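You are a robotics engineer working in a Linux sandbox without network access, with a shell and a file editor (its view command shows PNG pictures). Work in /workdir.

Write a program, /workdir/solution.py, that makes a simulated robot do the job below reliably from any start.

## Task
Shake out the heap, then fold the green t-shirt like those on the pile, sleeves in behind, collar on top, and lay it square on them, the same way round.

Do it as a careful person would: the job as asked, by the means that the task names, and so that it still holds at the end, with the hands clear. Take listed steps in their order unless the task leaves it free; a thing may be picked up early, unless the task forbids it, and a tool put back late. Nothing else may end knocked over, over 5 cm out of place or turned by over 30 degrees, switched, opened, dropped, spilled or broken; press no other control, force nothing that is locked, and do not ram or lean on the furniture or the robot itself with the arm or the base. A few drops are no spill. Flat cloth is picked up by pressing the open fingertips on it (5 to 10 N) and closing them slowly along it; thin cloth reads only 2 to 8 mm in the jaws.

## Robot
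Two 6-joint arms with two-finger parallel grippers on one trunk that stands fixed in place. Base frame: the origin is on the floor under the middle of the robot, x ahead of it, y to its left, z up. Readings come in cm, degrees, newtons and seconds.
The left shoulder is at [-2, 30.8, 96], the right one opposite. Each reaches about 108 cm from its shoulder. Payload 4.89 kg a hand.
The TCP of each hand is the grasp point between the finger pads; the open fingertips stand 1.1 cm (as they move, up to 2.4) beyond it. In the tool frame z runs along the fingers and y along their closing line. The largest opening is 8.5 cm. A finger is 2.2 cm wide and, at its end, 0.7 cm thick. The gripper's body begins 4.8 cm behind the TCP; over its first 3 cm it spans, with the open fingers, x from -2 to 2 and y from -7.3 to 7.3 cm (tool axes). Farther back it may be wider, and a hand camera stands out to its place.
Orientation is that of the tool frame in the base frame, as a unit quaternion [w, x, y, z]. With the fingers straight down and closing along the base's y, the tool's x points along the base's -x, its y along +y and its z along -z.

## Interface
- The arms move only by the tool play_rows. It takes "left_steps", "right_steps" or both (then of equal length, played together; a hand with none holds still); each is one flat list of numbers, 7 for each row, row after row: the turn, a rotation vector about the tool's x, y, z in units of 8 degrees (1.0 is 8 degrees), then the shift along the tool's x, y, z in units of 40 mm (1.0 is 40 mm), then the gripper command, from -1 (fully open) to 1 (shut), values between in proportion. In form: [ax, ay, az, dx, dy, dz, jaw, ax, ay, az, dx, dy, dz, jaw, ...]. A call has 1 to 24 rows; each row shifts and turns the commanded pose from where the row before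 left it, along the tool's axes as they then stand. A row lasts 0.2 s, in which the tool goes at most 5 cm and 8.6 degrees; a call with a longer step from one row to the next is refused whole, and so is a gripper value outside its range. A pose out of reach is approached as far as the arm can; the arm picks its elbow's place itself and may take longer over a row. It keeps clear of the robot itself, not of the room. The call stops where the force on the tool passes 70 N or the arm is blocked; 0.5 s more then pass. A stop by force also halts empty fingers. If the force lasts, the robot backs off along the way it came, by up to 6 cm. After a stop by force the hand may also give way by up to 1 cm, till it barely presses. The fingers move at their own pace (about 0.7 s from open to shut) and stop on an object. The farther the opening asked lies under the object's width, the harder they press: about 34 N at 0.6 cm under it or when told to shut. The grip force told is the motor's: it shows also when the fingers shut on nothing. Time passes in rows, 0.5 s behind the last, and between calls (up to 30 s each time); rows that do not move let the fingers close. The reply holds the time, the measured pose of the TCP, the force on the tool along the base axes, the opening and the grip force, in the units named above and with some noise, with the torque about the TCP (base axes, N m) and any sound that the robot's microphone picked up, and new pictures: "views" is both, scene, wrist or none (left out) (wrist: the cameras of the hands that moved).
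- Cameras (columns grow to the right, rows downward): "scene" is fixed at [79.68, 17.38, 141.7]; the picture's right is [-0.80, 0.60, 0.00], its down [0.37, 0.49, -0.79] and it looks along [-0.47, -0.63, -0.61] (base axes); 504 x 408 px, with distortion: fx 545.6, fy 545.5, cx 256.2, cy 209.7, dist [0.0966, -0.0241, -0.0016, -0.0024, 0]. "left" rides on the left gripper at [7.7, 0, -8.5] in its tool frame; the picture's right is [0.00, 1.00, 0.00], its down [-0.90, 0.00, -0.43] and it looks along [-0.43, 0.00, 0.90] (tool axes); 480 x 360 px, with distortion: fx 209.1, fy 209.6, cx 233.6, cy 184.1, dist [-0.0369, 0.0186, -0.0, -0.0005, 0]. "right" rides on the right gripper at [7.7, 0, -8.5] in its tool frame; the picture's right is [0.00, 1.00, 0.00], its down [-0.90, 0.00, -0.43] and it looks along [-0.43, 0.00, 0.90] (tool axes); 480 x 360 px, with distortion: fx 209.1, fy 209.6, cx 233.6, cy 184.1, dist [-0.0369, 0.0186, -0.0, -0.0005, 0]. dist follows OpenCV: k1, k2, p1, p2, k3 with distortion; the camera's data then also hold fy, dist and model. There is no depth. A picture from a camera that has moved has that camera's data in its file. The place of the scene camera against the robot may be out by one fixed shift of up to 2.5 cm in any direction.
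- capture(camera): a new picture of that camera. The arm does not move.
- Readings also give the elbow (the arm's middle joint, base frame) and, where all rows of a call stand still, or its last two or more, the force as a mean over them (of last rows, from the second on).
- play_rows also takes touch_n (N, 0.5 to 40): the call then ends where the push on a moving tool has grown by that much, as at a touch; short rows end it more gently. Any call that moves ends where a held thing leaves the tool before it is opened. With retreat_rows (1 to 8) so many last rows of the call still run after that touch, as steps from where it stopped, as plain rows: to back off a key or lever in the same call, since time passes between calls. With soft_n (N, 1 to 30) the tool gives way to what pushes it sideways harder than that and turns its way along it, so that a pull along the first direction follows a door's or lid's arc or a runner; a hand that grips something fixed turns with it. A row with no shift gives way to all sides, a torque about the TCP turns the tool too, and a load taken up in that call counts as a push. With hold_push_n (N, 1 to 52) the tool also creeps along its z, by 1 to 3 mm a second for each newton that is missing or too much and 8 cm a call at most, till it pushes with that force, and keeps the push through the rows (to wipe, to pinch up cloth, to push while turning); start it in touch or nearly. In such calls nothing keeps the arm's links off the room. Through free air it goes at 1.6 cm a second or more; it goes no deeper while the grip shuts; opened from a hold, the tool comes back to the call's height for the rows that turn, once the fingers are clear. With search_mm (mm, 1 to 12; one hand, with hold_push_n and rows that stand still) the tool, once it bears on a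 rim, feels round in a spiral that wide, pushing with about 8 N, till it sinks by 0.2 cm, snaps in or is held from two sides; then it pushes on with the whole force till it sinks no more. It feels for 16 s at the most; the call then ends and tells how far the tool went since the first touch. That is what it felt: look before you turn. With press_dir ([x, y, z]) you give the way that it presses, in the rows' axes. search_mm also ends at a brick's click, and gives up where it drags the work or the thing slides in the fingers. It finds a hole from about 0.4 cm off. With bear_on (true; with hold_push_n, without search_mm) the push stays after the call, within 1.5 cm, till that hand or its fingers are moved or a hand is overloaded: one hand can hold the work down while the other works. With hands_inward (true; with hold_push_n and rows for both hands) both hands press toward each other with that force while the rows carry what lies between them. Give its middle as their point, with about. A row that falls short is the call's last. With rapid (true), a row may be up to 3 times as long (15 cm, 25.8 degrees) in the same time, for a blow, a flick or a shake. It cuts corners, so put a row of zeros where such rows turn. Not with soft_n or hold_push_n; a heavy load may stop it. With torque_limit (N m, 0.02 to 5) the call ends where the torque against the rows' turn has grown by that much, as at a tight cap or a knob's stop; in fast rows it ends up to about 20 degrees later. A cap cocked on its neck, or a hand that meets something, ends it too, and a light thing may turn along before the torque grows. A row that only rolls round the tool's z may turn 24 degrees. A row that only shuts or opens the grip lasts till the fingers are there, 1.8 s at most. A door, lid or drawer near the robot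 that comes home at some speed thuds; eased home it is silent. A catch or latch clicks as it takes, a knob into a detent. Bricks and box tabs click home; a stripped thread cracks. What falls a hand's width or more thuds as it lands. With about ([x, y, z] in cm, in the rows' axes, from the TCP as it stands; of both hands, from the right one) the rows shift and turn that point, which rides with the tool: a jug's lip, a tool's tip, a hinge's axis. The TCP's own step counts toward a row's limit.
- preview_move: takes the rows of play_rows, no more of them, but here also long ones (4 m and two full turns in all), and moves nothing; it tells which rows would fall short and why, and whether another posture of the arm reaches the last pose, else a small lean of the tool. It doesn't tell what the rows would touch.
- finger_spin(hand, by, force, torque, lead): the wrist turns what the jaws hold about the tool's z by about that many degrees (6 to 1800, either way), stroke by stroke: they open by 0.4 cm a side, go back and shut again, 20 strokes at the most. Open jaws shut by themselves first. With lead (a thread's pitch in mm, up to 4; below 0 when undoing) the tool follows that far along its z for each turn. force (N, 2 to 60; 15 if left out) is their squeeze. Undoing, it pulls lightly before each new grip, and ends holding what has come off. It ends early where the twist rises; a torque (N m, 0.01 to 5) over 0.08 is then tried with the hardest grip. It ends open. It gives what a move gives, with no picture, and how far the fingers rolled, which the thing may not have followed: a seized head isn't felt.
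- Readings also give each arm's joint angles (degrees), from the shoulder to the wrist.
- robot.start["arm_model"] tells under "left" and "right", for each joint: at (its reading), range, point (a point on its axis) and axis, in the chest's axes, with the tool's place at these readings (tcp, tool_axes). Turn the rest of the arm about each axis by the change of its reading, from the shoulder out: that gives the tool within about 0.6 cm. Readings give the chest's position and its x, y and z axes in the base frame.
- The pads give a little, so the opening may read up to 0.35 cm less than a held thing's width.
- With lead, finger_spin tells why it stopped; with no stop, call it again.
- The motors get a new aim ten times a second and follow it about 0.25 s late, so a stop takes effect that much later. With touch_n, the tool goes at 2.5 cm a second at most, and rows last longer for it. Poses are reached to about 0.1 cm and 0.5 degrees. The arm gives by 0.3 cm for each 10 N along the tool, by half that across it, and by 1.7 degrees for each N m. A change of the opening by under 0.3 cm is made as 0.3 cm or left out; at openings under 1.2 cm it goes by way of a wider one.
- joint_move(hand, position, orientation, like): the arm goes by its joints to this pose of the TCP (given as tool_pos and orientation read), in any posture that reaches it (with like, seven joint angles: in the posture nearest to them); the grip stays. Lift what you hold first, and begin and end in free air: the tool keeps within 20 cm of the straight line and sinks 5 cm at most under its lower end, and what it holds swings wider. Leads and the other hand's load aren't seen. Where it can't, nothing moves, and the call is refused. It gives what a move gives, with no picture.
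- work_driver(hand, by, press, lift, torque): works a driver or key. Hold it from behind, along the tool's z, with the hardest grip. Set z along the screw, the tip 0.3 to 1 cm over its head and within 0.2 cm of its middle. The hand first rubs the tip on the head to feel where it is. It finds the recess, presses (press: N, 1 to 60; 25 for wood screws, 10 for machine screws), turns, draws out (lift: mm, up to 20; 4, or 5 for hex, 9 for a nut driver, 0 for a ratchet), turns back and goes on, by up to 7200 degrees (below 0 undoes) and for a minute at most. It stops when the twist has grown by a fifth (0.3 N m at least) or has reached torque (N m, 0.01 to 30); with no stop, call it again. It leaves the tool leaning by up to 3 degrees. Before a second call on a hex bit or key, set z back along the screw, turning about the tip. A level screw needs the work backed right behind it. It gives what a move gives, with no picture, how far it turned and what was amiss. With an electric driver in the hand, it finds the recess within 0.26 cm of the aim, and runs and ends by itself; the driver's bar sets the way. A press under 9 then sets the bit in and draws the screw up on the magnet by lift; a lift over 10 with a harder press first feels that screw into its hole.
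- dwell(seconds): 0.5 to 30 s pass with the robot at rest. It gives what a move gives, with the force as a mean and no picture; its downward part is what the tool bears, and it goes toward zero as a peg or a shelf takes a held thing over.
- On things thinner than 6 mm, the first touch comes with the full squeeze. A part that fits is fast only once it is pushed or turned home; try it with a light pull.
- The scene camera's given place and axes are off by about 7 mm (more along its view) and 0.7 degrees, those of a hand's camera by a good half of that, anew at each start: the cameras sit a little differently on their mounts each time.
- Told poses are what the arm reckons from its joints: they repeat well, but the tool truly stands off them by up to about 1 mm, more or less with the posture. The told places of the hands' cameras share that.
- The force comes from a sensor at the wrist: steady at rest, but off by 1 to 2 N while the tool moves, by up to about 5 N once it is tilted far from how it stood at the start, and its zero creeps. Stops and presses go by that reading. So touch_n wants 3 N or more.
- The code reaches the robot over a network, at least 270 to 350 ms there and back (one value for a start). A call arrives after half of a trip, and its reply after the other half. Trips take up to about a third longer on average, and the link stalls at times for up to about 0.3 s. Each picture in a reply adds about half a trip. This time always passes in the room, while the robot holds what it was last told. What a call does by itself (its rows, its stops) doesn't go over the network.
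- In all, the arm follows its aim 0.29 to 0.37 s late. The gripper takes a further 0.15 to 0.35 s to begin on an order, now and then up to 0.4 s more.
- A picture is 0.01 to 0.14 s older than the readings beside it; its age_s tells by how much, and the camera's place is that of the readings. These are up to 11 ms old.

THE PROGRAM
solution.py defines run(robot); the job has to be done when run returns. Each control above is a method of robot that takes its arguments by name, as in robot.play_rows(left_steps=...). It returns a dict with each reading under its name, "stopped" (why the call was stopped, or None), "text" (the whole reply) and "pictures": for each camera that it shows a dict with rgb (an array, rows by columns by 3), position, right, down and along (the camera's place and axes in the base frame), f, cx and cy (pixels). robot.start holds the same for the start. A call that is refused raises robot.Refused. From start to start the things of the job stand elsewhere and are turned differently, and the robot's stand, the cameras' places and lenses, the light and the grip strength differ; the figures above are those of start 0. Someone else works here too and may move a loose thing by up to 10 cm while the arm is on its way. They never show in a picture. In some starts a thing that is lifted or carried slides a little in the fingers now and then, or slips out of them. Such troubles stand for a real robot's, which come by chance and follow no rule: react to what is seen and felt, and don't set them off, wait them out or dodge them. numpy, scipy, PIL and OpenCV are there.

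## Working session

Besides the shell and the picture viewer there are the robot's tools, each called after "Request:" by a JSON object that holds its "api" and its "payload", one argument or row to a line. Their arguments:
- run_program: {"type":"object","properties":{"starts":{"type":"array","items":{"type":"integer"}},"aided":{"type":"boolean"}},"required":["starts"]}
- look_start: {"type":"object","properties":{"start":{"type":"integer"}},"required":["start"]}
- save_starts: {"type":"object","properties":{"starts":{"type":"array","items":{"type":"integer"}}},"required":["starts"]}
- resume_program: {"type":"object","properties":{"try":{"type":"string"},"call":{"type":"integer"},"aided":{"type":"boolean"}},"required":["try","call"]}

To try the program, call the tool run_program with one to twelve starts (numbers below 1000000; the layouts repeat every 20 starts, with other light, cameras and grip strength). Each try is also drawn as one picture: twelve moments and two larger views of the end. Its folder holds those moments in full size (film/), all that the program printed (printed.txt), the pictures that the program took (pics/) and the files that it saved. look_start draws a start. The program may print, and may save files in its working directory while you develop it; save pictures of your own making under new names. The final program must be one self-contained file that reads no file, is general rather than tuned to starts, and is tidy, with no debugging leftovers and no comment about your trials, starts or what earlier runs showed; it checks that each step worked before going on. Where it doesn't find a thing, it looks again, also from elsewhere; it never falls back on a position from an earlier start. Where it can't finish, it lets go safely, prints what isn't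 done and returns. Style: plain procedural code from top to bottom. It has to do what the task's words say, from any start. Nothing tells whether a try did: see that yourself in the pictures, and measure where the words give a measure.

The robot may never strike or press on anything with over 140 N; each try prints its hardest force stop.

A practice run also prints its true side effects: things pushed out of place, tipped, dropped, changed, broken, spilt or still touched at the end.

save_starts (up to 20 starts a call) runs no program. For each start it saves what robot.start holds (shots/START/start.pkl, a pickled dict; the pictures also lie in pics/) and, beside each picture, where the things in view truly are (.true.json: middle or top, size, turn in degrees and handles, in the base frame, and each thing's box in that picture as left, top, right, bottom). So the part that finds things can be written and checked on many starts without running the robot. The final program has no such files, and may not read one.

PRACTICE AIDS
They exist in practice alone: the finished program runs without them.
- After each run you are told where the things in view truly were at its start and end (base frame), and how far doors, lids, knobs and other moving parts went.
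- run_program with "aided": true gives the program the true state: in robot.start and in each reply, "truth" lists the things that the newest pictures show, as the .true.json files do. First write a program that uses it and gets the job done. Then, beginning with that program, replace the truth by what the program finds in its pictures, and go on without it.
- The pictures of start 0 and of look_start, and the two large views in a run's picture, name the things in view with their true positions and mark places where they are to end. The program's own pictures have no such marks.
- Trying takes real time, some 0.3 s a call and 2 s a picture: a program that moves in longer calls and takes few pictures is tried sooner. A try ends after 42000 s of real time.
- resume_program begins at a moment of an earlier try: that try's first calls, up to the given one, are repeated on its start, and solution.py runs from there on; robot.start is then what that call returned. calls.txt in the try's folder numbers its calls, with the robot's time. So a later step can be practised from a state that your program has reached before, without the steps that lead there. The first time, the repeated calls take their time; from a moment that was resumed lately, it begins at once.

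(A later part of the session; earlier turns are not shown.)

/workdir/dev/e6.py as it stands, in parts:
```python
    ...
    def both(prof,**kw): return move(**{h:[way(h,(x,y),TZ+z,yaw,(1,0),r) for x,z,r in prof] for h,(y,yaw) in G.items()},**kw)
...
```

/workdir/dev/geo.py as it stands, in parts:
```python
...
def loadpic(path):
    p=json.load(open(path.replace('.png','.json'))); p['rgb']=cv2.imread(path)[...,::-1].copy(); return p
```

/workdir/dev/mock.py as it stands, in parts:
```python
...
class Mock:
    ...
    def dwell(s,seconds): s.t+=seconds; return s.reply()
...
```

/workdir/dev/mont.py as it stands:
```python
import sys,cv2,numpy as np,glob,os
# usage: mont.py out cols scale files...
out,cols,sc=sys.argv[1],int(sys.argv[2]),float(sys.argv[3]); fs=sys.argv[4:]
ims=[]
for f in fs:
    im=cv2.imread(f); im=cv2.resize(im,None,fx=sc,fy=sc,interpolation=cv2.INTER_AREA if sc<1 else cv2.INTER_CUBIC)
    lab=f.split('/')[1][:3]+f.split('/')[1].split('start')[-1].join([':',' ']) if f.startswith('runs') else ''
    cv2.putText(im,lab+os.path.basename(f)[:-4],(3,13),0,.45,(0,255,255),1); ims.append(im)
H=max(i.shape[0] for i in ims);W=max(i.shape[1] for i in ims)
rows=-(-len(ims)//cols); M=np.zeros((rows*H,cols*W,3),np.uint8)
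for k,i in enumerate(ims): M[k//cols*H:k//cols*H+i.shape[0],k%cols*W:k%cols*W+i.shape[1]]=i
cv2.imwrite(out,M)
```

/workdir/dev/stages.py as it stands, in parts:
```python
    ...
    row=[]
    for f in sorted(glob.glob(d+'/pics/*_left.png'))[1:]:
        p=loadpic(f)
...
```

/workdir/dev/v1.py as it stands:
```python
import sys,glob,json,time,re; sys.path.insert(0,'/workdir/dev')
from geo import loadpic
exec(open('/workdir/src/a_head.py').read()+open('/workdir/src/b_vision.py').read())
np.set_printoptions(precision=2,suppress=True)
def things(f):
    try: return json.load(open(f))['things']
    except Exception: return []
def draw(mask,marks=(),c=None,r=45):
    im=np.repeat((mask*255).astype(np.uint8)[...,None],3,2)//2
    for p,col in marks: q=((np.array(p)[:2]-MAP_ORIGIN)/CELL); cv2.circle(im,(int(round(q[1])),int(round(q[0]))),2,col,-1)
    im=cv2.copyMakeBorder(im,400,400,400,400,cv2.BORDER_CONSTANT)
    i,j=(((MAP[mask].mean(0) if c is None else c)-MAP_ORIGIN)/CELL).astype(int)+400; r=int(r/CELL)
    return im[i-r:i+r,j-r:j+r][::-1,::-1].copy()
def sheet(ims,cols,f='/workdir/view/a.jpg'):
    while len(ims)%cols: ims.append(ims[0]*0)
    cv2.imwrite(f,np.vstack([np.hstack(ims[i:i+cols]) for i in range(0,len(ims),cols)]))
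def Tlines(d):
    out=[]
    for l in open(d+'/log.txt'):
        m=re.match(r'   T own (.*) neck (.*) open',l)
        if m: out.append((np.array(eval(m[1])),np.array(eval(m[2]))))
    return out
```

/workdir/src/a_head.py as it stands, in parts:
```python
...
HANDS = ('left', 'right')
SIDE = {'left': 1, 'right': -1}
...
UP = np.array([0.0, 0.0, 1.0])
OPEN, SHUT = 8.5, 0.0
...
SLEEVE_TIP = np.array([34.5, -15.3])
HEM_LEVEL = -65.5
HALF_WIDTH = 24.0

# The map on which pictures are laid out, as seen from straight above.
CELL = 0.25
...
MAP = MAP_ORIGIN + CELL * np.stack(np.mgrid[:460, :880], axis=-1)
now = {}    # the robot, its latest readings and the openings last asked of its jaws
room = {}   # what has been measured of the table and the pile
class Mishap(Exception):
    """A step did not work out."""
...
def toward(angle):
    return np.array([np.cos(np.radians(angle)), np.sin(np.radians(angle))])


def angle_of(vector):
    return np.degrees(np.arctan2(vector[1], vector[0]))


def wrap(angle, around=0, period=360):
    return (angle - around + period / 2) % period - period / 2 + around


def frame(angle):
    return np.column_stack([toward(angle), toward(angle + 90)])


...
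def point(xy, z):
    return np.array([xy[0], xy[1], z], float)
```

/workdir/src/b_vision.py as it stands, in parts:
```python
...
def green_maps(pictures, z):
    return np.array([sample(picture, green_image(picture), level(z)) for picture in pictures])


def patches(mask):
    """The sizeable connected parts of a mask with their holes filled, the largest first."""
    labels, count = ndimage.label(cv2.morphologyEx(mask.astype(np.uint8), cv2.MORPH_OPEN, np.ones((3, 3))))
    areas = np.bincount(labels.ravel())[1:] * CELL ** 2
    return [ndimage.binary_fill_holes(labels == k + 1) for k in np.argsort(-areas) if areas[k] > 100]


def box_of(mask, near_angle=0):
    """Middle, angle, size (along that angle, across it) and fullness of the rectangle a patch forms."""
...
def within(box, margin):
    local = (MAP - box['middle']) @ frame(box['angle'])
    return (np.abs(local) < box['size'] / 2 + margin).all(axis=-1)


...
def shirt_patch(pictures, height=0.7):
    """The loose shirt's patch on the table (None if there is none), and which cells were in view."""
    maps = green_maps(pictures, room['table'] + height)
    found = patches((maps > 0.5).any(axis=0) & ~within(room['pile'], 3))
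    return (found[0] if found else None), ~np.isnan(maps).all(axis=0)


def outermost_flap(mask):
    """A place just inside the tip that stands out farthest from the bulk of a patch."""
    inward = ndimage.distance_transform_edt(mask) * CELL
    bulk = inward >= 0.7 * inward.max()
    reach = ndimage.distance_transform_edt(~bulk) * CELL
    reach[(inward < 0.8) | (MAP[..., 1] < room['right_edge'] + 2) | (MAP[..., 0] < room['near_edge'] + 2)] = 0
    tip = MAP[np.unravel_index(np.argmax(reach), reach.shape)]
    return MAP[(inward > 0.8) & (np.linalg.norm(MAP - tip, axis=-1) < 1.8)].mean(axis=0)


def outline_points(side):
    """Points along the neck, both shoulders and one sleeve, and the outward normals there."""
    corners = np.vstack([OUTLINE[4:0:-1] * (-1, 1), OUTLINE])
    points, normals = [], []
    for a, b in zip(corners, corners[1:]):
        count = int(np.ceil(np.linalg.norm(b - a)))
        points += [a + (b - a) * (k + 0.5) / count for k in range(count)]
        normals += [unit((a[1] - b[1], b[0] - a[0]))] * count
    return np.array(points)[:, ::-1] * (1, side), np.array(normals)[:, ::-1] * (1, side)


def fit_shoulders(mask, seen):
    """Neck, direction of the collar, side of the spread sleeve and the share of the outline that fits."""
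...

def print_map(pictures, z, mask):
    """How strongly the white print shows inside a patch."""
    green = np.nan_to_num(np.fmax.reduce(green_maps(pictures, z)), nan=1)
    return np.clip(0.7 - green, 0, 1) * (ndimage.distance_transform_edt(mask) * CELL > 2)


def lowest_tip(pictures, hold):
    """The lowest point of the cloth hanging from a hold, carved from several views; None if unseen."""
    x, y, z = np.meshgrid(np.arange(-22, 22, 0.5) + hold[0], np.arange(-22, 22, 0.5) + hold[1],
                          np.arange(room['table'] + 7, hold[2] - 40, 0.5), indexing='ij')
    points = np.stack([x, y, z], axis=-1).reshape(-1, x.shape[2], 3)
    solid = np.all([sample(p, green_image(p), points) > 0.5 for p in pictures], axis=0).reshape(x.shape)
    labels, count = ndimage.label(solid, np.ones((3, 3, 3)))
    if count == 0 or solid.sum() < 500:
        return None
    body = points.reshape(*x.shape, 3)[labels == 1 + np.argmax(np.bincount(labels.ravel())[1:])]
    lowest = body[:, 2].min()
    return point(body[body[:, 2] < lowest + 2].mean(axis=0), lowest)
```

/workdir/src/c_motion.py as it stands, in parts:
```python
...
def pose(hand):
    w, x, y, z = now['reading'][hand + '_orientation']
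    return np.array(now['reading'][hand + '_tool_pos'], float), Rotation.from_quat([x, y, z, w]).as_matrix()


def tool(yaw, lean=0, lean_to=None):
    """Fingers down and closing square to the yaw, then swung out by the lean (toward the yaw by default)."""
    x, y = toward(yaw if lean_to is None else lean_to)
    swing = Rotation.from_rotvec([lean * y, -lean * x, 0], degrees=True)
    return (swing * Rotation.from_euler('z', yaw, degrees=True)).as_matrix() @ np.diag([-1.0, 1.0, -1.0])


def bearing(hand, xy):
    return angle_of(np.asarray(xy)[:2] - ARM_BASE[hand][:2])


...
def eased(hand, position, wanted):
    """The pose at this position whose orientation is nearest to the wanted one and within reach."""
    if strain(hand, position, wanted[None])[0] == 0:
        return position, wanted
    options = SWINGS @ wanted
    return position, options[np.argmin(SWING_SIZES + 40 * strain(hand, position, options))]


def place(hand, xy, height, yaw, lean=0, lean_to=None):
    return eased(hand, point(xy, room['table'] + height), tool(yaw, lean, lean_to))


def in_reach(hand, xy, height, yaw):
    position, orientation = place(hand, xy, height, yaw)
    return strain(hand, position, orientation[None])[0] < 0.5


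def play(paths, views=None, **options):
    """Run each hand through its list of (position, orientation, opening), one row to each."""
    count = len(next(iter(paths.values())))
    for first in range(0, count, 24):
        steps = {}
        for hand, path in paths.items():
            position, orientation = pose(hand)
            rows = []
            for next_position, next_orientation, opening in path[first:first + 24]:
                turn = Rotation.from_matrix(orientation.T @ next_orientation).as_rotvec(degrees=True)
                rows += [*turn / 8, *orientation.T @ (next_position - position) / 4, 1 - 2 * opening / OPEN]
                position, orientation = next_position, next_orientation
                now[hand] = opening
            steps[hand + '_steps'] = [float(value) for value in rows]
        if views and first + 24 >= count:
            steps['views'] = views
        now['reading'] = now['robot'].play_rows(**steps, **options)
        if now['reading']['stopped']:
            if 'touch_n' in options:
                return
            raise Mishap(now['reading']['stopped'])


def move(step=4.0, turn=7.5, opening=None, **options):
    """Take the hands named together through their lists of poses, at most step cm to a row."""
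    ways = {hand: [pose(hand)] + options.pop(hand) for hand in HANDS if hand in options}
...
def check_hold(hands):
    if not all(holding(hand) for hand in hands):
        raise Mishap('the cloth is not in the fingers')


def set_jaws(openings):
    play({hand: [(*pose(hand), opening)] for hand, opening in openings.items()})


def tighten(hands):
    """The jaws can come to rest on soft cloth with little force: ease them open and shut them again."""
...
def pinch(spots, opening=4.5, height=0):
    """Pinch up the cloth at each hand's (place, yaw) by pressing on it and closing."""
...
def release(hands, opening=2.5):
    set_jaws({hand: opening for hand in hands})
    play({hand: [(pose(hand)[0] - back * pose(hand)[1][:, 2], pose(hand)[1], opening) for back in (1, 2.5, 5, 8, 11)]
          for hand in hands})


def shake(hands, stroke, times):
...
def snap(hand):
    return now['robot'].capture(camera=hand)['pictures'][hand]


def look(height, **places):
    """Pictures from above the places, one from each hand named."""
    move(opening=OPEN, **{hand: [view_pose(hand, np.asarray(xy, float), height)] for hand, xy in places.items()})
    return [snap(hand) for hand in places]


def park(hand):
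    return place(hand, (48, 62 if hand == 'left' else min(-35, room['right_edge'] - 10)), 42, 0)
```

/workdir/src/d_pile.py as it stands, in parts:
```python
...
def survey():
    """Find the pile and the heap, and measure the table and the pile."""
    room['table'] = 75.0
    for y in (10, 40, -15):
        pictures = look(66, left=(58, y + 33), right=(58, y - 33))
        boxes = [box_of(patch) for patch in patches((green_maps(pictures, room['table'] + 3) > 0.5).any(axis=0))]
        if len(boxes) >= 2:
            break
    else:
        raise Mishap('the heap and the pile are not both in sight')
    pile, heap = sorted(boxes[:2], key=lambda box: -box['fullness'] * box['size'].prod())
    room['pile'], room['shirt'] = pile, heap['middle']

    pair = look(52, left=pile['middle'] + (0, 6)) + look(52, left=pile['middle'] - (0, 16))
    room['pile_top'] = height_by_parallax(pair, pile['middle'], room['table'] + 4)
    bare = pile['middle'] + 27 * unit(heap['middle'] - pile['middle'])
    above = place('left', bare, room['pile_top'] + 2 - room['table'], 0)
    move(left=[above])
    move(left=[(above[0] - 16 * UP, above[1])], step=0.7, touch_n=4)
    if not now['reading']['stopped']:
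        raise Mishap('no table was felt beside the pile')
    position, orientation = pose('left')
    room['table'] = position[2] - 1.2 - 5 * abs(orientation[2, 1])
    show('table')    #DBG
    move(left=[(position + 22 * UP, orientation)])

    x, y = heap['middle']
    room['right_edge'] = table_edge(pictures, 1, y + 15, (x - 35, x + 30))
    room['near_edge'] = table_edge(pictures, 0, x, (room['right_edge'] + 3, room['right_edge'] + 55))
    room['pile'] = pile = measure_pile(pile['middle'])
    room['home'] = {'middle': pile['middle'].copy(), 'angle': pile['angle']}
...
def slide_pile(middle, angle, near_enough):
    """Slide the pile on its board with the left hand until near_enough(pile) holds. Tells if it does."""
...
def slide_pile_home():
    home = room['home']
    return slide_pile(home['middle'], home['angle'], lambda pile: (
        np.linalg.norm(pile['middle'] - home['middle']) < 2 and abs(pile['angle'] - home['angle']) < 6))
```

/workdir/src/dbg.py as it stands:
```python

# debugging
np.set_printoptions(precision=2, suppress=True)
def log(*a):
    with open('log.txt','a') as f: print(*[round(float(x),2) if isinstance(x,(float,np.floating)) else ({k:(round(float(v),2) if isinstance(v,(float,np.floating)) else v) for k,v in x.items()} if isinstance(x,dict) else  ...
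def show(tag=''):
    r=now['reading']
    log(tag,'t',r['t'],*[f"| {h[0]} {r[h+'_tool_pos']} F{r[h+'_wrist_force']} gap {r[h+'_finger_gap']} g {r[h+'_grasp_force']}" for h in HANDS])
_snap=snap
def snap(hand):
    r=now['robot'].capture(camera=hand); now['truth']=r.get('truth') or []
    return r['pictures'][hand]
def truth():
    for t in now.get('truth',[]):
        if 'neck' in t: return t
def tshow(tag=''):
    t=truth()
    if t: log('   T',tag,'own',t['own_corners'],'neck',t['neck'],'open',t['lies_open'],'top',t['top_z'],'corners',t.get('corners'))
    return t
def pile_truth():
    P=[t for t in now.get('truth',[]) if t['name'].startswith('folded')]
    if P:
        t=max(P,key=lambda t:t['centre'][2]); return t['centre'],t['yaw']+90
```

```bash
cd /workdir; for k in 0 1 13 17 19; do echo == $k; cut -c1-260 runs/012_start$k/log.txt; done; python3 dev/mont.py view/a.jpg 4 0.8 $(for k in 0 1 19; do ls runs/012_start$k/pics/*.png | sed -n 4,7p; done)
```

```text
== 0
table t 18.2 | l [52.65, 1.51, 75.09] F[-0.5, -0.8, 1.6] gap 8.52 g 0.2 | r [60.91, -24.5, 131.68] F[-0.2, -0.3, -0.2] gap 8.52 g 0.1
== 1
table t 16.6 | l [68.75, 30.86, 75.11] F[0.0, 0.3, 1.3] gap 8.53 g 0.2 | r [60.87, -24.38, 131.69] F[-0.2, -0.5, 0.2] gap 8.53 g 0.0
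  pile {'middle': array([63.25, 58.24]), 'angle': 14.25, 'size': array([34.64, 27.7 ]), 'fullness': 0.98} ([63.9, 58.4, 77.8], 15.0)
SURVEY {'table': 73.91, 'pile': {'middle': array([63.25, 58.24]), 'angle': np.float64(14.252944664299527), 'size': array([34.64, 27.7 ]), 'fullness': np.float64(0.9820792338606051)}, 'shirt': array([76.72, -8.04]), 'pile_top': 78.4, 'right_edge': -19.79, 'near
   T  own [[90.8, -6.9, 74.3], [76.3, -10.7, 74.2], [86.3, 3.3, 74.2], [86.8, -14.0, 74.1]] neck [64.5, -6.9, 74.8] open 0.13 top 86.2 corners [[65.0, -4.8, 74.5], [70.4, -16.4, 79.4], [90.3, -14.0, 75.5], [82.8, 5.3, 74.1]]
FLAP [ 68.85 -12.72] [-17.45 -16.02]
PUSH from [63.25 58.24] 14.25 to (np.float64(63.24620102651571), np.float64(70.71226809158975)) 7.13 expected [63.25 70.7 ]
pushed t 44.7 | l [59.97, 53.72, 75.6] F[-0.8, -5.6, 0.2] gap 8.53 g 0.1 | r [48.05, -35.06, 115.78] F[0.2, -0.4, 0.1] gap 8.53 g 0.1
  pile {'middle': array([62.99, 70.9 ]), 'angle': 7.35, 'size': array([34.6 , 27.65]), 'fullness': 0.99} ([63.7, 71.0, 77.8], 8.0)
PUSH from [62.99 70.9 ] 7.35 to (56, np.float64(31.212268091589753)) -6 expected [56.02 31.3 ]
pushed t 65.2 | l [61.96, 46.95, 75.66] F[1.0, 6.1, -0.3] gap 8.53 g 0.0 | r [48.03, -35.04, 115.79] F[0.2, 0.0, -0.1] gap 8.53 g 0.0
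  pile {'middle': array([56.25, 30.56]), 'angle': -5.66, 'size': array([34.56, 27.62]), 'fullness': 0.99} ([57.1, 30.6, 77.8], -5.0)
PUSH from [56.25 30.56] -5.66 to [63.25 58.24] 14.25 expected [63.21 58.1 ]
pushed t 82.3 | l [65.15, 41.63, 75.72] F[-0.9, -5.4, 0.6] gap 8.53 g 0.1 | r [48.03, -35.06, 115.79] F[-0.3, 0.2, 0.3] gap 8.53 g 0.0
  pile {'middle': array([62.76, 58.21]), 'angle': 14.13, 'size': array([34.59, 27.69]), 'fullness': 0.98} ([63.5, 58.4, 77.8], 15.0)
home True
== 13
table t 17.1 | l [71.52, 16.4, 75.12] F[-0.2, -0.7, 1.7] gap 8.53 g 0.3 | r [60.87, -24.43, 131.69] F[-0.2, -0.2, -0.3] gap 8.53 g 0.0
  pile {'middle': array([67.31, 44.33]), 'angle': 14.46, 'size': array([34.83, 27.97]), 'fullness': 0.98} ([67.8, 44.6, 77.8], 14.0)
SURVEY {'table': 73.92, 'pile': {'middle': array([67.31, 44.33]), 'angle': np.float64(14.459956633536397), 'size': array([34.83, 27.97]), 'fullness': np.float64(0.9797281770647093)}, 'shirt': array([ 77.61, -20.17]), 'pile_top': 78.0, 'right_edge': -35.92, 'ne
   T  own [[91.1, -24.3, 74.3], [76.3, -22.4, 74.2], [90.8, -13.1, 74.2], [84.8, -29.3, 74.1]] neck [66.7, -14.4, 74.8] open 0.13 top 86.2 corners [[68.0, -12.7, 74.5], [68.7, -25.4, 79.4], [88.0, -30.7, 75.5], [88.3, -9.9, 74.1]]
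FLAP [ 68.46 -21.96] [-22.34  -8.86]
PUSH from [67.31 44.33] 14.46 to (np.float64(67.31457868590708), 58) 7.23 expected [67.31 57.99]
pushed t 45.4 | l [64.15, 40.91, 75.62] F[-0.3, -6.4, 0.8] gap 8.53 g 0.0 | r [47.97, -45.91, 115.76] F[0.6, -0.2, -0.5] gap 8.53 g 0.1
  pile {'middle': array([67.1 , 57.85]), 'angle': 7.6, 'size': array([34.86, 27.86]), 'fullness': 0.99} ([67.6, 58.0, 77.8], 8.0)
PUSH from [67.1  57.85] 7.6 to (np.float64(58.36191297681789), 30) -6 expected [58.38 30.06]
pushed t 63.0 | l [67.26, 45.68, 75.69] F[1.5, 5.7, -0.2] gap 8.53 g 0.1 | r [47.98, -45.88, 115.76] F[0.0, -0.8, -0.5] gap 8.53 g 0.0
  pile {'middle': array([58.7 , 29.47]), 'angle': -5.36, 'size': array([34.82, 27.76]), 'fullness': 0.99} ([59.3, 29.6, 77.8], -5.0)
PUSH from [58.7  29.47] -5.36 to [67.31 44.33] 14.46 expected [65.04 44.08]
pushed t 78.0 | l [66.81, 27.59, 75.67] F[-1.6, -6.0, 0.7] gap 8.55 g 0.1 | r [47.98, -45.89, 115.76] F[-0.3, -0.4, -0.7] gap 8.53 g 0.1
  pile {'middle': array([64.52, 43.95]), 'angle': 15.04, 'size': array([34.83, 27.93]), 'fullness': 0.98} ([65.0, 44.2, 77.8], 15.0)
PUSH from [64.52 43.95] 15.04 to [67.31 44.33] 14.46 expected [67.31 44.33]
pushed t 91.7 | l [47.45, 42.55, 75.52] F[-7.0, -1.4, 1.3] gap 8.53 g 0.8 | r [47.95, -45.9, 115.77] F[-0.2, -0.3, -1.5] gap 8.53 g 0.0
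  pile {'middle': array([66.81, 44.52]), 'angle': 15.21, 'size': array([34.86, 27.94]), 'fullness': 0.98} ([67.3, 44.8, 77.8], 15.0)
home True
== 17
table t 17.8 | l [66.5, 72.59, 75.09] F[-1.4, -1.0, 1.7] gap 8.53 g 0.1 | r [60.82, -24.37, 131.65] F[-0.7, 0.3, 0.1] gap 8.53 g 0.0
  pile {'middle': array([59.59, 98.92]), 'angle': -9.76, 'size': array([35.1 , 28.27]), 'fullness': 0.98} ([60.3, 98.1, 77.8], -10.0)
SURVEY {'table': 73.88, 'pile': {'middle': array([59.59, 98.92]), 'angle': np.float64(-9.763127539467856), 'size': array([35.1 , 28.27]), 'fullness': np.float64(0.9813514740355227)}, 'shirt': array([75.46, 36.37]), 'pile_top': 78.2, 'right_edge': 20.12, 'near_
   T  own [[88.6, 31.4, 74.3], [74.1, 35.2, 74.2], [89.6, 42.6, 74.2], [81.7, 27.3, 74.1]] neck [65.6, 44.3, 74.8] open 0.13 top 86.1 corners [[66.1, 33.2, 79.4], [84.7, 25.5, 75.5], [87.6, 46.0, 74.1], [67.1, 45.9, 74.5]]
FLAP [69.93 34.51] [-19.67  -8.09]
PUSH from [59.59 98.92] -9.76 to (np.float64(59.59031007797839), np.float64(110.62348117306362)) -4.88 expected [ 59.59 110.62]
pushed t 45.5 | l [61.85, 93.77, 75.56] F[-0.4, -6.9, 1.7] gap 8.53 g 0.0 | r [48.05, -35.01, 115.74] F[0.1, 0.5, 0.0] gap 8.53 g 0.1
  pile {'middle': array([ 59.5 , 111.58]), 'angle': -3.97, 'size': array([35.05, 28.32]), 'fullness': 0.99} ([60.2, 110.5, 77.8], -4.0)
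PUSH from [ 59.5  111.58] -3.97 to (56, np.float64(71.12348117306362)) -6 expected [56.   71.13]
  short left [ 61.   131.04  96.16] [ 61.05 131.08  75.58]
== 19
table t 17.1 | l [49.79, 38.31, 75.06] F[-0.4, 0.0, 1.6] gap 8.53 g 0.1 | r [60.88, -24.31, 131.64] F[0.0, 0.2, -0.4] gap 8.53 g 0.0
```

View /workdir/view/a.jpg

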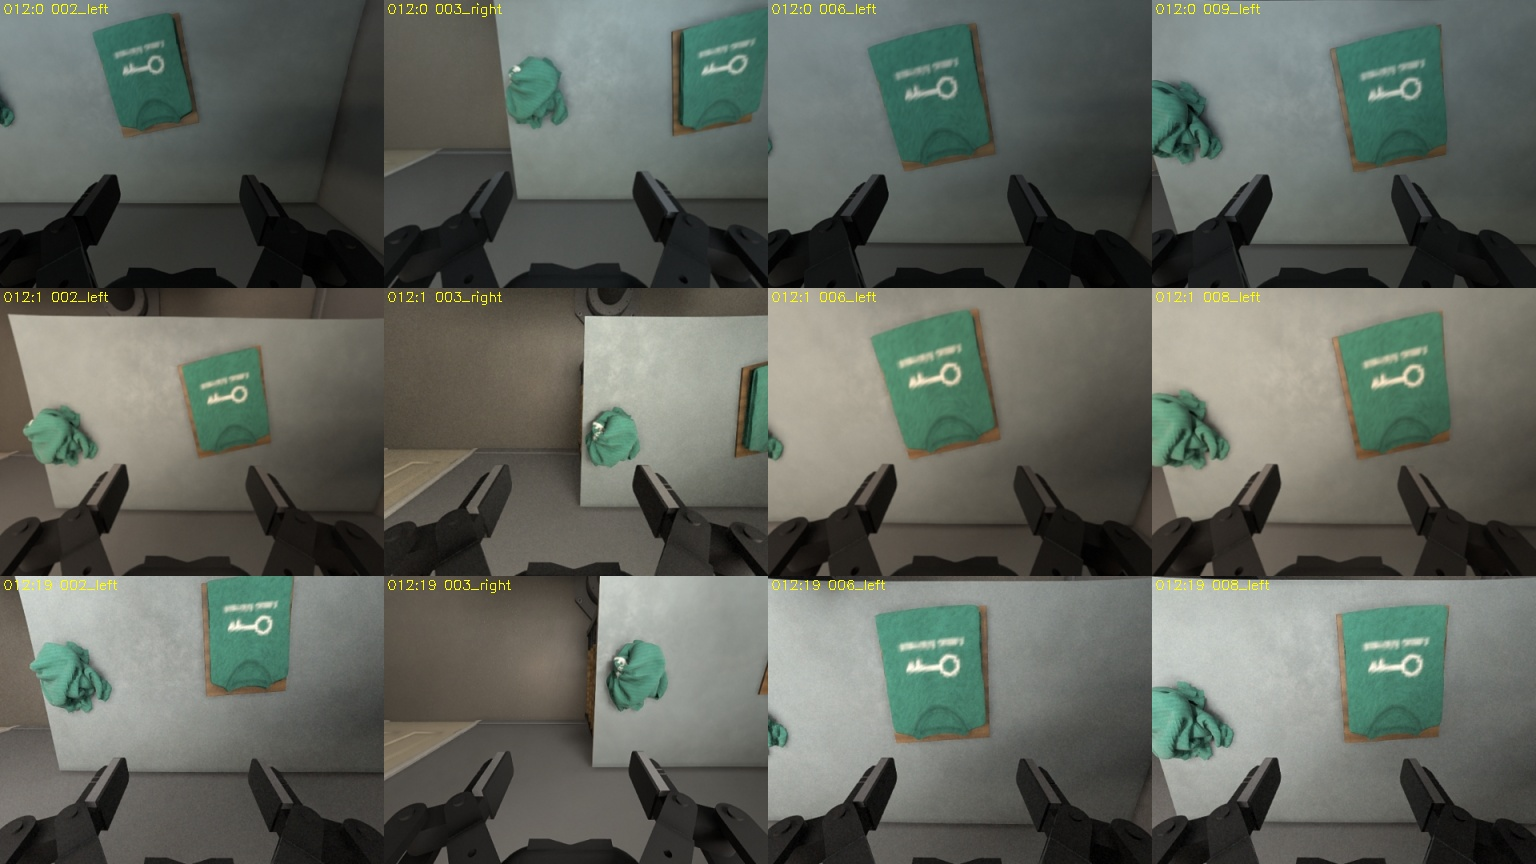

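```bash
cd /workdir; cat > /tmp/t6.py <<'E'
exec(open('/workdir/dev/v1.py').read())
ims=[]
for k in (1,2,4,8,13,16,17):
    d=f'runs/012_start{k}'; f=sorted(glob.glob(d+'/pics/*_right.png'))[-1]; p=loadpic(f); room.update(table=74,right_edge=-99,near_edge=0,pile={'middle':np.array([0,0]),'angle':0,'size':np.zeros(2)})
    own=np.array(eval(re.search(r'own (.*) neck',open(d+'/log.txt').read())[1]))
    g=green_maps([p],74.7)[0]>.5; m=patches(g&(np.linalg.norm(MAP-own[2,:2],axis=-1)<35))[0]
    f2=[x for x in sorted(glob.glob(d+'/pics/*_left.png')) if int(x[-12:-9])<12]
    mm=[patches((green_maps([loadpic(x)],74.7)[0]>.5)&(np.linalg.norm(MAP-own[2,:2],axis=-1)<35))[0] for x in f2[1:2]]
    for m in [m]+mm:
        ims.append(draw(m,[(outermost_flap(m),(0,0,255)),(own[2],(0,255,0))],r=25))
sheet(ims,6)
E
python3 /tmp/t6.py
```

```text
(no output)
```

View /workdir/view/a.jpg

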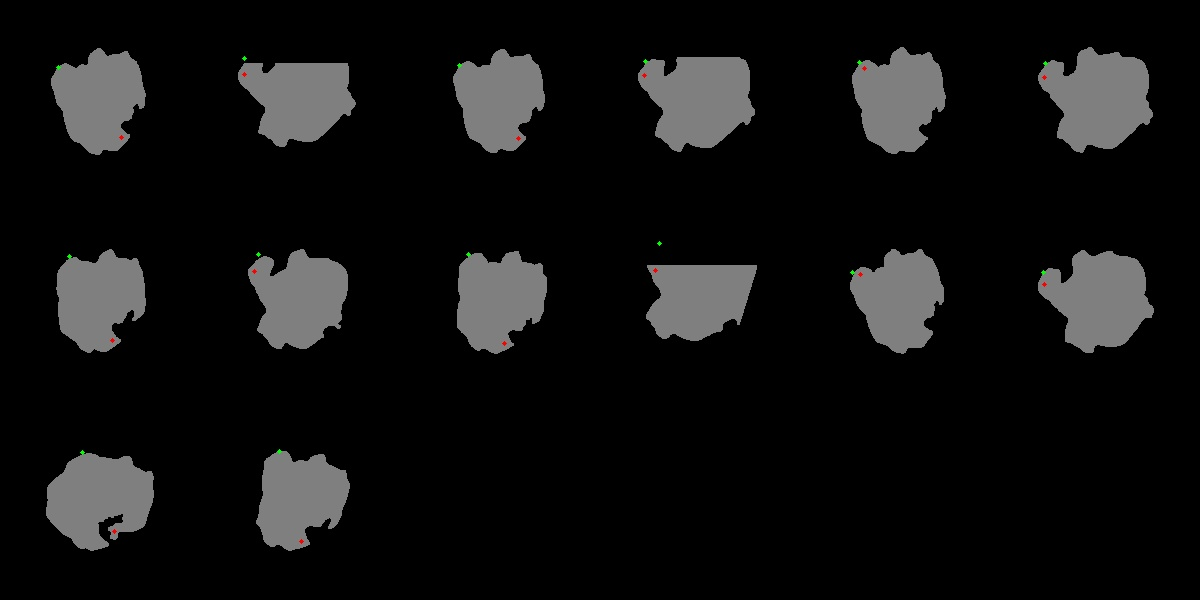

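```bash
cd /workdir; python3 - <<'E'
s=open('src/b_vision.py').read()
a=s.index('def outermost_flap'); b=s.index('def outline_points')
s=s[:a]+'''def outermost(mask, middle, bias):
    """A place on the table just inside the patch's tip that is farthest from the middle, biased one way."""
    usable = (ndimage.distance_transform_edt(mask) * CELL >= 1.3) & (MAP[..., 0] < 96)
    usable &= (MAP[..., 1] > room['right_edge'] + 2.5) & (MAP[..., 0] > max(room['near_edge'] + 2.5, 28))
    if not usable.any():
        raise Mishap('no part of the shirt can be pinched')
    places = MAP[usable]
    score = np.linalg.norm(places - middle, axis=1) + (places - middle) @ bias
    near = np.linalg.norm(places - places[np.argmax(score)], axis=1) < 3
    return places[near & (score > score.max() - 0.8)].mean(axis=0)


'''+s[b:]
a=s.index('def print_map'); b=s.index('def lowest_tip')
s=s[:a]+'''def print_on(pictures, z, mask):
    """The area of the white print inside a patch, and the print's middle."""
    green = np.nan_to_num(np.fmax.reduce(green_maps(pictures, z)), nan=1)
    white = np.clip(1 - green / 0.7, 0, 1) * (ndimage.distance_transform_edt(mask) * CELL > 2)
    return white.sum() * CELL ** 2, (MAP * white[..., None]).sum(axis=(0, 1)) / max(white.sum(), 1)


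def span(mask, axis, station, width=1.0):
    """Where a patch begins and ends along one axis, on a band across the other."""
    places = MAP[mask & (np.abs(MAP[..., 1 - axis] - station) < width), axis]
    if len(places) < 20:
        raise Mishap('the shirt does not lie where it was laid')
    return places.min(), places.max()


'''+s[b:]
open('src/b_vision.py','w').write(s)

s=open('src/c_motion.py').read()
s=s.replace("""        if now['reading']['stopped']:
            if 'touch_n' in options:
                return
            raise Mishap(now['reading']['stopped'])
""","""        if now['reading']['stopped']:
            if 'touch_n' in options:
                return
            raise Mishap(now['reading']['stopped'])
        for hand, path in paths.items():
            if np.linalg.norm(pose(hand)[0] - path[first:first + 24][-1][0]) > 4 and not options:
                raise Mishap(f'the {hand} hand fell short')
""")
s=s.replace("""            position, orientation = pose(hand)
            rows = []
""","""            position, orientation = path[first - 1][:2] if first else pose(hand)
            rows = []
""")
open('src/c_motion.py','w').write(s)

s=open('src/d_pile.py').read()
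s=s.replace("""        pictures = look(66, left=(58, y + 33), right=(58, y - 33))
""","""        pictures = [picture for x in (66, 44) for picture in look(66, left=(x, y + 33), right=(x, y - 33))]
""")
s=s.replace("""    room['table'] = position[2] - 1.2 - 5""","""    room['table'] = position[2] - 1.1 - 5""")
open('src/d_pile.py','w').write(s)
s=open('src/a_head.py').read()
s=s.replace("HALF_WIDTH = 24.0\n","HALF_WIDTH = 24.0\nBOARD_RIM = np.array([3.2, 3.2])    # how much longer and wider the board is than the shirts on it\n")
open('src/a_head.py','w').write(s)
E
cat > src/e_fold.py <<'E'

# ---------------------------------------------------------------- the shirt

def hem_line():
    """Where the hem is to lie while the shirt is spread across the table, collar to the left."""
    return max(room['right_edge'] + 2, -31)


def make_room():
    """Slide the pile to the left until the spread shirt fits beside it."""
    pile, y = room['pile'], hem_line() + 89
    if not slide_pile((max(pile['middle'][0], 48), y), pile['angle'] / 2, lambda pile: pile['middle'][1] > y - 3):
        raise Mishap('there is no room to spread the shirt')


def find_corner():
    """Where to take the shirt up: at a sleeve's tip if one lies spread, else at an outermost corner."""
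    move(left=[park('left')])
    for xy in (room['shirt'], (58, hem_line() + 15), (58, hem_line() + 45)):
        hand = 'right' if xy[1] < 15 else 'left'
        mask, seen = shirt_patch(look(64, **{hand: xy}))
        move(**{hand: [park(hand)]})
        if mask is not None:
            break
    else:
        raise Mishap('the shirt is not in sight')
    room['shirt'] = middle = MAP[mask].mean(axis=0)
    if mask.sum() * CELL ** 2 > 1300:
        neck, angle, side, share = fit_shoulders(mask, seen)
        if share > 0.85:
            return neck + frame(angle) @ (SLEEVE_TIP[1], side * SLEEVE_TIP[0])
    corner = outermost(mask, middle, 0.4 * toward(45))
    mask, _ = shirt_patch(look(40, left=corner))
    if mask is None:
        raise Mishap('the shirt is not in sight')
    return outermost(mask & (np.linalg.norm(MAP - corner, axis=-1) < 15), middle, 0.4 * toward(45))


def shake_out():
    """Lift the shirt by a corner, shake it, take its lowest corner as well and shake it spread out."""
    corner = find_corner()
    T = tshow('corner'); log('CORNER', corner, corner - np.array(T['own_corners'][2][:2]) if T else None)    #DBG
    pinch({'left': (corner, 0)})
    top = np.array([62, max(hem_line() + 26, 5)])
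    left_yaw, right_yaw = bearing('left', top), bearing('right', top)

    def viewpoint(turn):
        return place('right', top - 29 * toward(right_yaw + turn), 38, right_yaw + turn, 60)

    move(left=[place('left', corner, 21, 0), place('left', (60, hem_line() + 26), 56, 0),
               place('left', top, 97, left_yaw, 80)], right=[pose('right'), pose('right'), viewpoint(-25)])
    show('high')    #DBG
    check_hold(['left'])
    shake(['left'], 14, 2)
    now['reading'] = now['robot'].dwell(seconds=1)
    pictures = [snap('right')]
    for turn in (30, 0):
        move(right=[viewpoint(turn)])
        pictures.append(snap('right'))
    tip = lowest_tip(pictures, pose('left')[0])
    T = tshow('hang'); log('TIP', tip, tip - np.array(T['own_corners'][0]) if T and tip is not None else None)    #DBG
    if tip is None:
        raise Mishap('the hanging shirt shows no lowest corner')
    grasp = tool(right_yaw, 62)
    move(step=3, right=[eased('right', tip + 1.8 * UP + depth * grasp[:, 2], grasp) for depth in (-14, 0.5)])
    set_jaws({'right': SHUT})
    tighten(['right'])
    show('air grasp')    #DBG
    check_hold(HANDS)

    half = np.linalg.norm(pose('left')[0] - pose('right')[0]) / 2
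    start, end = (pose('left')[0] + pose('right')[0]) / 2, point((52, hem_line() + 22), room['table'] + 58)
    ways = {hand: [] for hand in HANDS}
    for share in (1 / 3, 2 / 3, 1):
        arm = np.array([0, *toward(90 * (1 - share))]) * (half - (1 if share == 1 else 3))
        for hand, yaw, lean in (('left', left_yaw * (1 - share), 80 - 40 * share),
                                ('right', right_yaw * (1 - share) + 90 * share, 70 - 30 * share)):
            position = start + (end - start) * share + SIDE[hand] * arm
            ways[hand].append(eased(hand, position, tool(yaw, lean, bearing(hand, position))))
    move(**ways)
    show('spread')    #DBG
    shake(HANDS, 10, 1)


def lay_diagonal():
    """Lay the spread shirt down away from the robot. Gives its neck and the way its collar points,
    or None if it does not lie face up with a shoulder free."""
    x = max(room['near_edge'] + 4, 37)
    track = [(0, 49), (16.5, 32), (33, 17), (44.7, 10)]
    move(step=3.5, **{hand: [place(hand, (x + out, pose(hand)[0][1]), height, yaw) for out, height in track]
                      for hand, yaw in (('left', 0), ('right', 90))})
    check_hold(HANDS)
    release(['left'], 3)
    room['shirt'] = np.array([x + 20, hem_line() + 30])
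    pictures = look(58, left=(x + 17, hem_line() + 34))
    mask, seen = shirt_patch(pictures)
    if mask is None:
        return None
    neck, angle, side, share = fit_shoulders(mask, seen)
    area = print_on(pictures, room['table'] + 0.7, mask)[0]
    T = tshow('diag'); log('DIAG', neck, angle, side, share, area, neck - np.array(T['neck'][:2]) if T else None)    #DBG
    if share < 0.75 or side < 0 or abs(wrap(angle - 137)) > 30 or area < 20:
        return None
    return neck, angle


def lay_flat(neck, angle):
    """Take the free shoulder where the side fold is to run, and lay the shirt open toward the robot."""
    fold = room['size'][1] / 2 + 0.3
    shoulder, yaw = neck + frame(angle) @ (-3.4, fold), wrap(angle - 180)
    pinch({'left': (shoulder, yaw)})
    x, y = max(room['near_edge'] + 12, 41), hem_line() + 62.3
    hem_y, extra = y - 61, 22.6 - fold
    hem = pose('right')[0][:2]
    move(left=[place('left', shoulder, 22, yaw), place('left', (shoulder + (70, y)) / 2, 45, (yaw - 90) / 2),
               place('left', (70, y), 57, -90)],
         right=[place('right', hem, 28, 90), place('right', (hem + (70, hem_y)) / 2, 52, 90),
                place('right', (70, hem_y), 57 + extra, 90)])
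    show('side hold')    #DBG
    shake(HANDS, 4, 2)
    out = 54
    while not (in_reach('left', (x + out, y), 54, -90) and in_reach('right', (x + out, hem_y), 54 + extra, 90)):
        out -= 1
        if out < 30:
            raise Mishap('the arms cannot spread the shirt here')
    track = [(out, 57), (out, 53), (out - 8, 49), (out / 2, out / 2 + 1), (8, 8.5), (0, 4)]
    move(step=3.5, left=[place('left', (x + dx, y), height, -90) for dx, height in track + [(0, 3)]],
         right=[place('right', (x + dx, hem_y), height + extra, 90) for dx, height in track]
         + [place('right', (x - extra, hem_y), 3, 90)])
    check_hold(HANDS)
    release(['right'], 3)
    log('out', out)    #DBG


def fold_sides():
    """Take the hem on the fold line too, lift, and lay the shirt in a Z so that both sides end up behind."""
    x, y = pose('left')[0][:2]
    pictures = look(62, right=(x + 12, y - 48))
    mask, _ = shirt_patch(pictures)
    if mask is None:
        raise Mishap('the shirt is not in sight')
    hem_y = span(mask, 1, x + 2, 2)[0]
    near, far = np.mean([span(mask, 0, hem_y + up) for up in (6, 10, 14)], axis=0)
    hem = np.array([(near + far) / 2 - room['size'][1] / 2 - 0.3, max(hem_y + 2, room['right_edge'] + 2.2)])
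    tshow('flat'); log('FLAT A', x, y, 'hem_y', hem_y, 'edges', near, far, far - near, 'B', hem)    #DBG
    if abs(far - near - 2 * HALF_WIDTH) > 5 or abs(hem[0] - x) > 6 or y - hem_y < 55:
        raise Mishap('the shirt does not lie open')
    pinch({'right': (hem, 90)})
    ends = {'left': (y, -90), 'right': (y - np.linalg.norm(hem - (x, y)), 90)}

    def along(track, step, rise=0):
        move(step=step, **{hand: [place(hand, (track_x, end), height + (hand == 'right') * rise * (20 < height < 40), yaw)
                                  for track_x, height in track] for hand, (end, yaw) in ends.items()})

    edge = max(room['near_edge'] + 4, 33)
    along([(x + 6, 14), (x + 14, 36), (edge + 14, 56), (edge + 5, 56)], 4)
    check_hold(HANDS)
    turn_at, out, rise = VAR['z']
    along([(edge + 5, 53), (edge + 13, 48), (edge + out, turn_at), (edge + out - 8, turn_at - 1),
           (edge + 7, 8), (edge, 3.2)], 2.5, rise)
    check_hold(HANDS)
    release(HANDS)
    room['shirt'] = np.array([edge + 14, y - 28])


def fold_across():
    """Pinch the strip on its cross line, lift it so that the lower part hangs behind, turn it
    collar away, and lay it on the table."""
    x, y = room['shirt']
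    move(right=[park('right')])
    pictures = look(60, left=(x, y + 6))
    mask, _ = shirt_patch(pictures, 1.2)
    if mask is None:
        raise Mishap('the shirt is not in sight')
    strip = box_of(mask, 90)
    up, across = toward(strip['angle']), toward(strip['angle'] + 90)
    line = strip['middle'] + up * (strip['size'][0] / 2 - room['size'][0] + 0.3 - VAR['extra'])
    near, far = span(mask, 0, line[1])
    line[0] = (near + far) / 2
    half = (far - near) / 2 - 2
    tshow('strip'); log('STRIP', strip, 'widths', [round(np.ptp(span(mask, 0, y + 28 - d)), 1) for d in (4, 12, 22, 32, 42, 50, 57)], 'line', line, 'print', print_on(pictures, room['table'] + 2, mask))    #DBG
    yaw = strip['angle'] - 90
    spots = {hand: (line + SIDE[hand] * half * across, yaw) for hand in HANDS}
    pinch(spots, 5.5)
    for rise in ([(3, 9), (10, 24), (12, 45)],):
        move(step=3, **{hand: [place(hand, xy + up * ahead, height, yaw) for ahead, height in rise]
                        for hand, (xy, _) in spots.items()})
    check_hold(HANDS)
    fold = np.array([max(room['near_edge'] + 6, VAR['fold_x']), max(room['right_edge'] + 17.5, -4)])
    carry_and_lay(fold, 0, -90, room['table'])
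    room['shirt'] = fold + (room['size'][0] / 2, 0)


def carry_and_lay(fold, angle, yaw, surface):
    """With the folded shirt hanging from its fold, lay it toward the robot on a surface so that the fold
    ends at a place and the collar points along the angle. The hands end at that angle plus the yaw."""
    left, right = pose('left')[0], pose('right')[0]
    half = np.linalg.norm((left - right)[:2]) / 2
    length, base = room['size'][0] + VAR['extra'] * (yaw < 0), surface - room['table']
    start, first = (left + right)[:2] / 2, angle_of(left - right) - 90
    end = fold + toward(angle) * (length + 1)

    def hands_at(middle, height, turned):
        return {hand: place(hand, middle + SIDE[hand] * half * toward(turned + 90), height, turned + yaw)
                for hand in HANDS}

    def go(stations, step):
        poses = [hands_at(*station) for station in stations]
        move(step=step, turn=6, **{hand: [both[hand] for both in poses] for hand in HANDS})
        check_hold(HANDS)

    go([(start + (end - start) * share, base + length + 6, first + wrap(angle - first) * share)
        for share in (1 / 3, 2 / 3, 1)], 3)
    now['reading'] = now['robot'].dwell(seconds=1)
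    show('over'); snap('scene'); tshow('over')    #DBG
    go([(fold + toward(angle) * ahead, base + height, angle)
        for ahead, height in ((length + 1, length + 1), (0.75 * length + 1, 0.75 * length + 1),
                              (0.5 * length + 1, 0.5 * length + 1), (9, 9), (3, 4.5), (0, 3.6))], 2.5)
    show('laid')    #DBG
    release(HANDS)


def measure_package():
    move(right=[park('right')])
    pictures = look(54, left=room['shirt'])
    mask, _ = shirt_patch(pictures, 1.5)
    if mask is None:
        raise Mishap('the shirt is not in sight')
    package = box_of(mask)
    room['shirt'] = package['middle']
    area, middle = print_on(pictures, room['table'] + 3, mask)
    package['print'] = (middle - package['middle']) @ frame(package['angle'])
    tshow('package'); log('PACKAGE', package, area)    #DBG
    return package


def bring_pile(package):
    """Slide the pile next to the folded shirt, where both hands reach all of it."""
    goal = np.array([max(56, room['near_edge'] + 20), max(package['middle'][1] + 34, 30)])
    if not slide_pile(goal, -6, lambda pile: (np.abs(pile['middle'] - goal) < 3).all() and abs(pile['angle'] + 6) < 7):
        raise Mishap('the pile could not be brought within reach')


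def stack(package):
    """Take the folded shirt by its fold and lay it on the pile."""
    up, across = toward(package['angle']), toward(package['angle'] + 90)
    fold = package['middle'] - up * package['size'][0] / 2
    half, yaw = package['size'][1] / 2 - 2.5, package['angle'] + 90
    ends = {hand: fold + SIDE[hand] * half * across for hand in HANDS}
    if VAR['grasp'] == 'a':
        inset = package['size'][0] - room['size'][0] + 0.3
        pinch({hand: (xy + up * inset, yaw) for hand, xy in ends.items()}, 5)
    elif VAR['grasp'] == 'b':
        pinch({hand: (xy + up * 2, yaw) for hand, xy in ends.items()}, 6)
    else:
        def scoop(hand, ahead, height):
            return point(ends[hand] + up * ahead, room['table'] + height), tool(yaw, 45, package['angle'])
        move(opening=5, **{hand: [place(hand, ends[hand], 16, yaw), scoop(hand, -2, 9), scoop(hand, -2, 4.5)] for hand in HANDS})
        for hand in HANDS:
            move(step=0.4, touch_n=3, **{hand: [scoop(hand, -2, 2)]})
        show('scoop down')    #DBG
        move(step=1.2, **{hand: [(pose(hand)[0] + (0, 0, 0.1) + point(up * ahead, 0), pose(hand)[1]) for ahead in (0, 4)] for hand in HANDS})
        snap('scene'); snap('left')    #DBG
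        set_jaws({hand: SHUT for hand in HANDS})
        tighten(HANDS)
        show('scooped')    #DBG
    check_hold(HANDS)
    move(step=3, **{hand: [place(hand, ends[hand] + up * ahead, height, yaw)
                           for ahead, height in ((5, 9), (16, 24), (28, 46))] for hand in HANDS})
    check_hold(HANDS)
    pile = room['pile']
    carry_and_lay(pile['middle'] - toward(pile['angle']) * (pile['size'][0] / 2 - 0.5), pile['angle'], 90, room['pile_top'])
    move(right=[park('right')])
    pictures = look(56, left=pile['middle'])
    green = green_maps(pictures, room['pile_top'] + 1.5)[0] > 0.5
    mask = patches(green & within(pile, 15))[0]
    top = box_of(mask, pile['angle'])
    area, middle = print_on(pictures, room['pile_top'] + 3, mask)
    tshow('stacked'); log('STACK', top, 'rel', (top['middle'] - pile['middle']) @ frame(pile['angle']), 'print', (middle - pile['middle']) @ frame(pile['angle']), area)    #DBG
    look(40, left=pile['middle'] + (0, 30))    #DBG

E
cat > /tmp/e9.py <<'E'
VAR={}
def run(robot):
    now.update(robot=robot,reading=robot.start,left=OPEN,right=OPEN)
    try:
        survey()
        room['size']=np.array([36.5,28.0])
        key={0:(50.5,28.8),1:(63.9,58.4),3:(49.7,80),6:(58.7,66.9),9:(47.1,56),11:(45.7,70.2),12:(59.1,38.8),13:(67.8,44.6),14:(46.9,49.2),15:(57.9,67.2),16:(65.3,61.5),19:(44.2,64.1)}
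        i=int(np.argmin([np.linalg.norm(room['home']['middle']-v) for v in key.values()]))
        g='abc'[i%3]
        VAR.update(grasp=g,extra=3.5 if g=='a' else 0,fold_x=46 if g=='c' else 42,z=[(31,32,1.5),(30,32,1.5),(31,34,1.5),(32,31,1.5)][i//3])
        log('VAR',list(key)[i],VAR)
        make_room()
        move(right=[park('right')])
        shake_out()
        found=lay_diagonal()
        if found is None: raise Mishap('diag')
        lay_flat(*found)
        fold_sides()
        fold_across()
        package=measure_package()
        bring_pile(package)
        stack(package)
        room['pile']=dict(room['pile'])
        log('home',slide_pile_home())
        move(left=[park('left')])
    except Mishap as e:
        show('MISHAP '+str(e)); snap('scene'); tshow()
E
cat src/a_head.py src/b_vision.py src/c_motion.py src/d_pile.py src/e_fold.py src/dbg.py /tmp/e9.py > solution.py; python3 -c "import solution"
```

```text
(no output)
```

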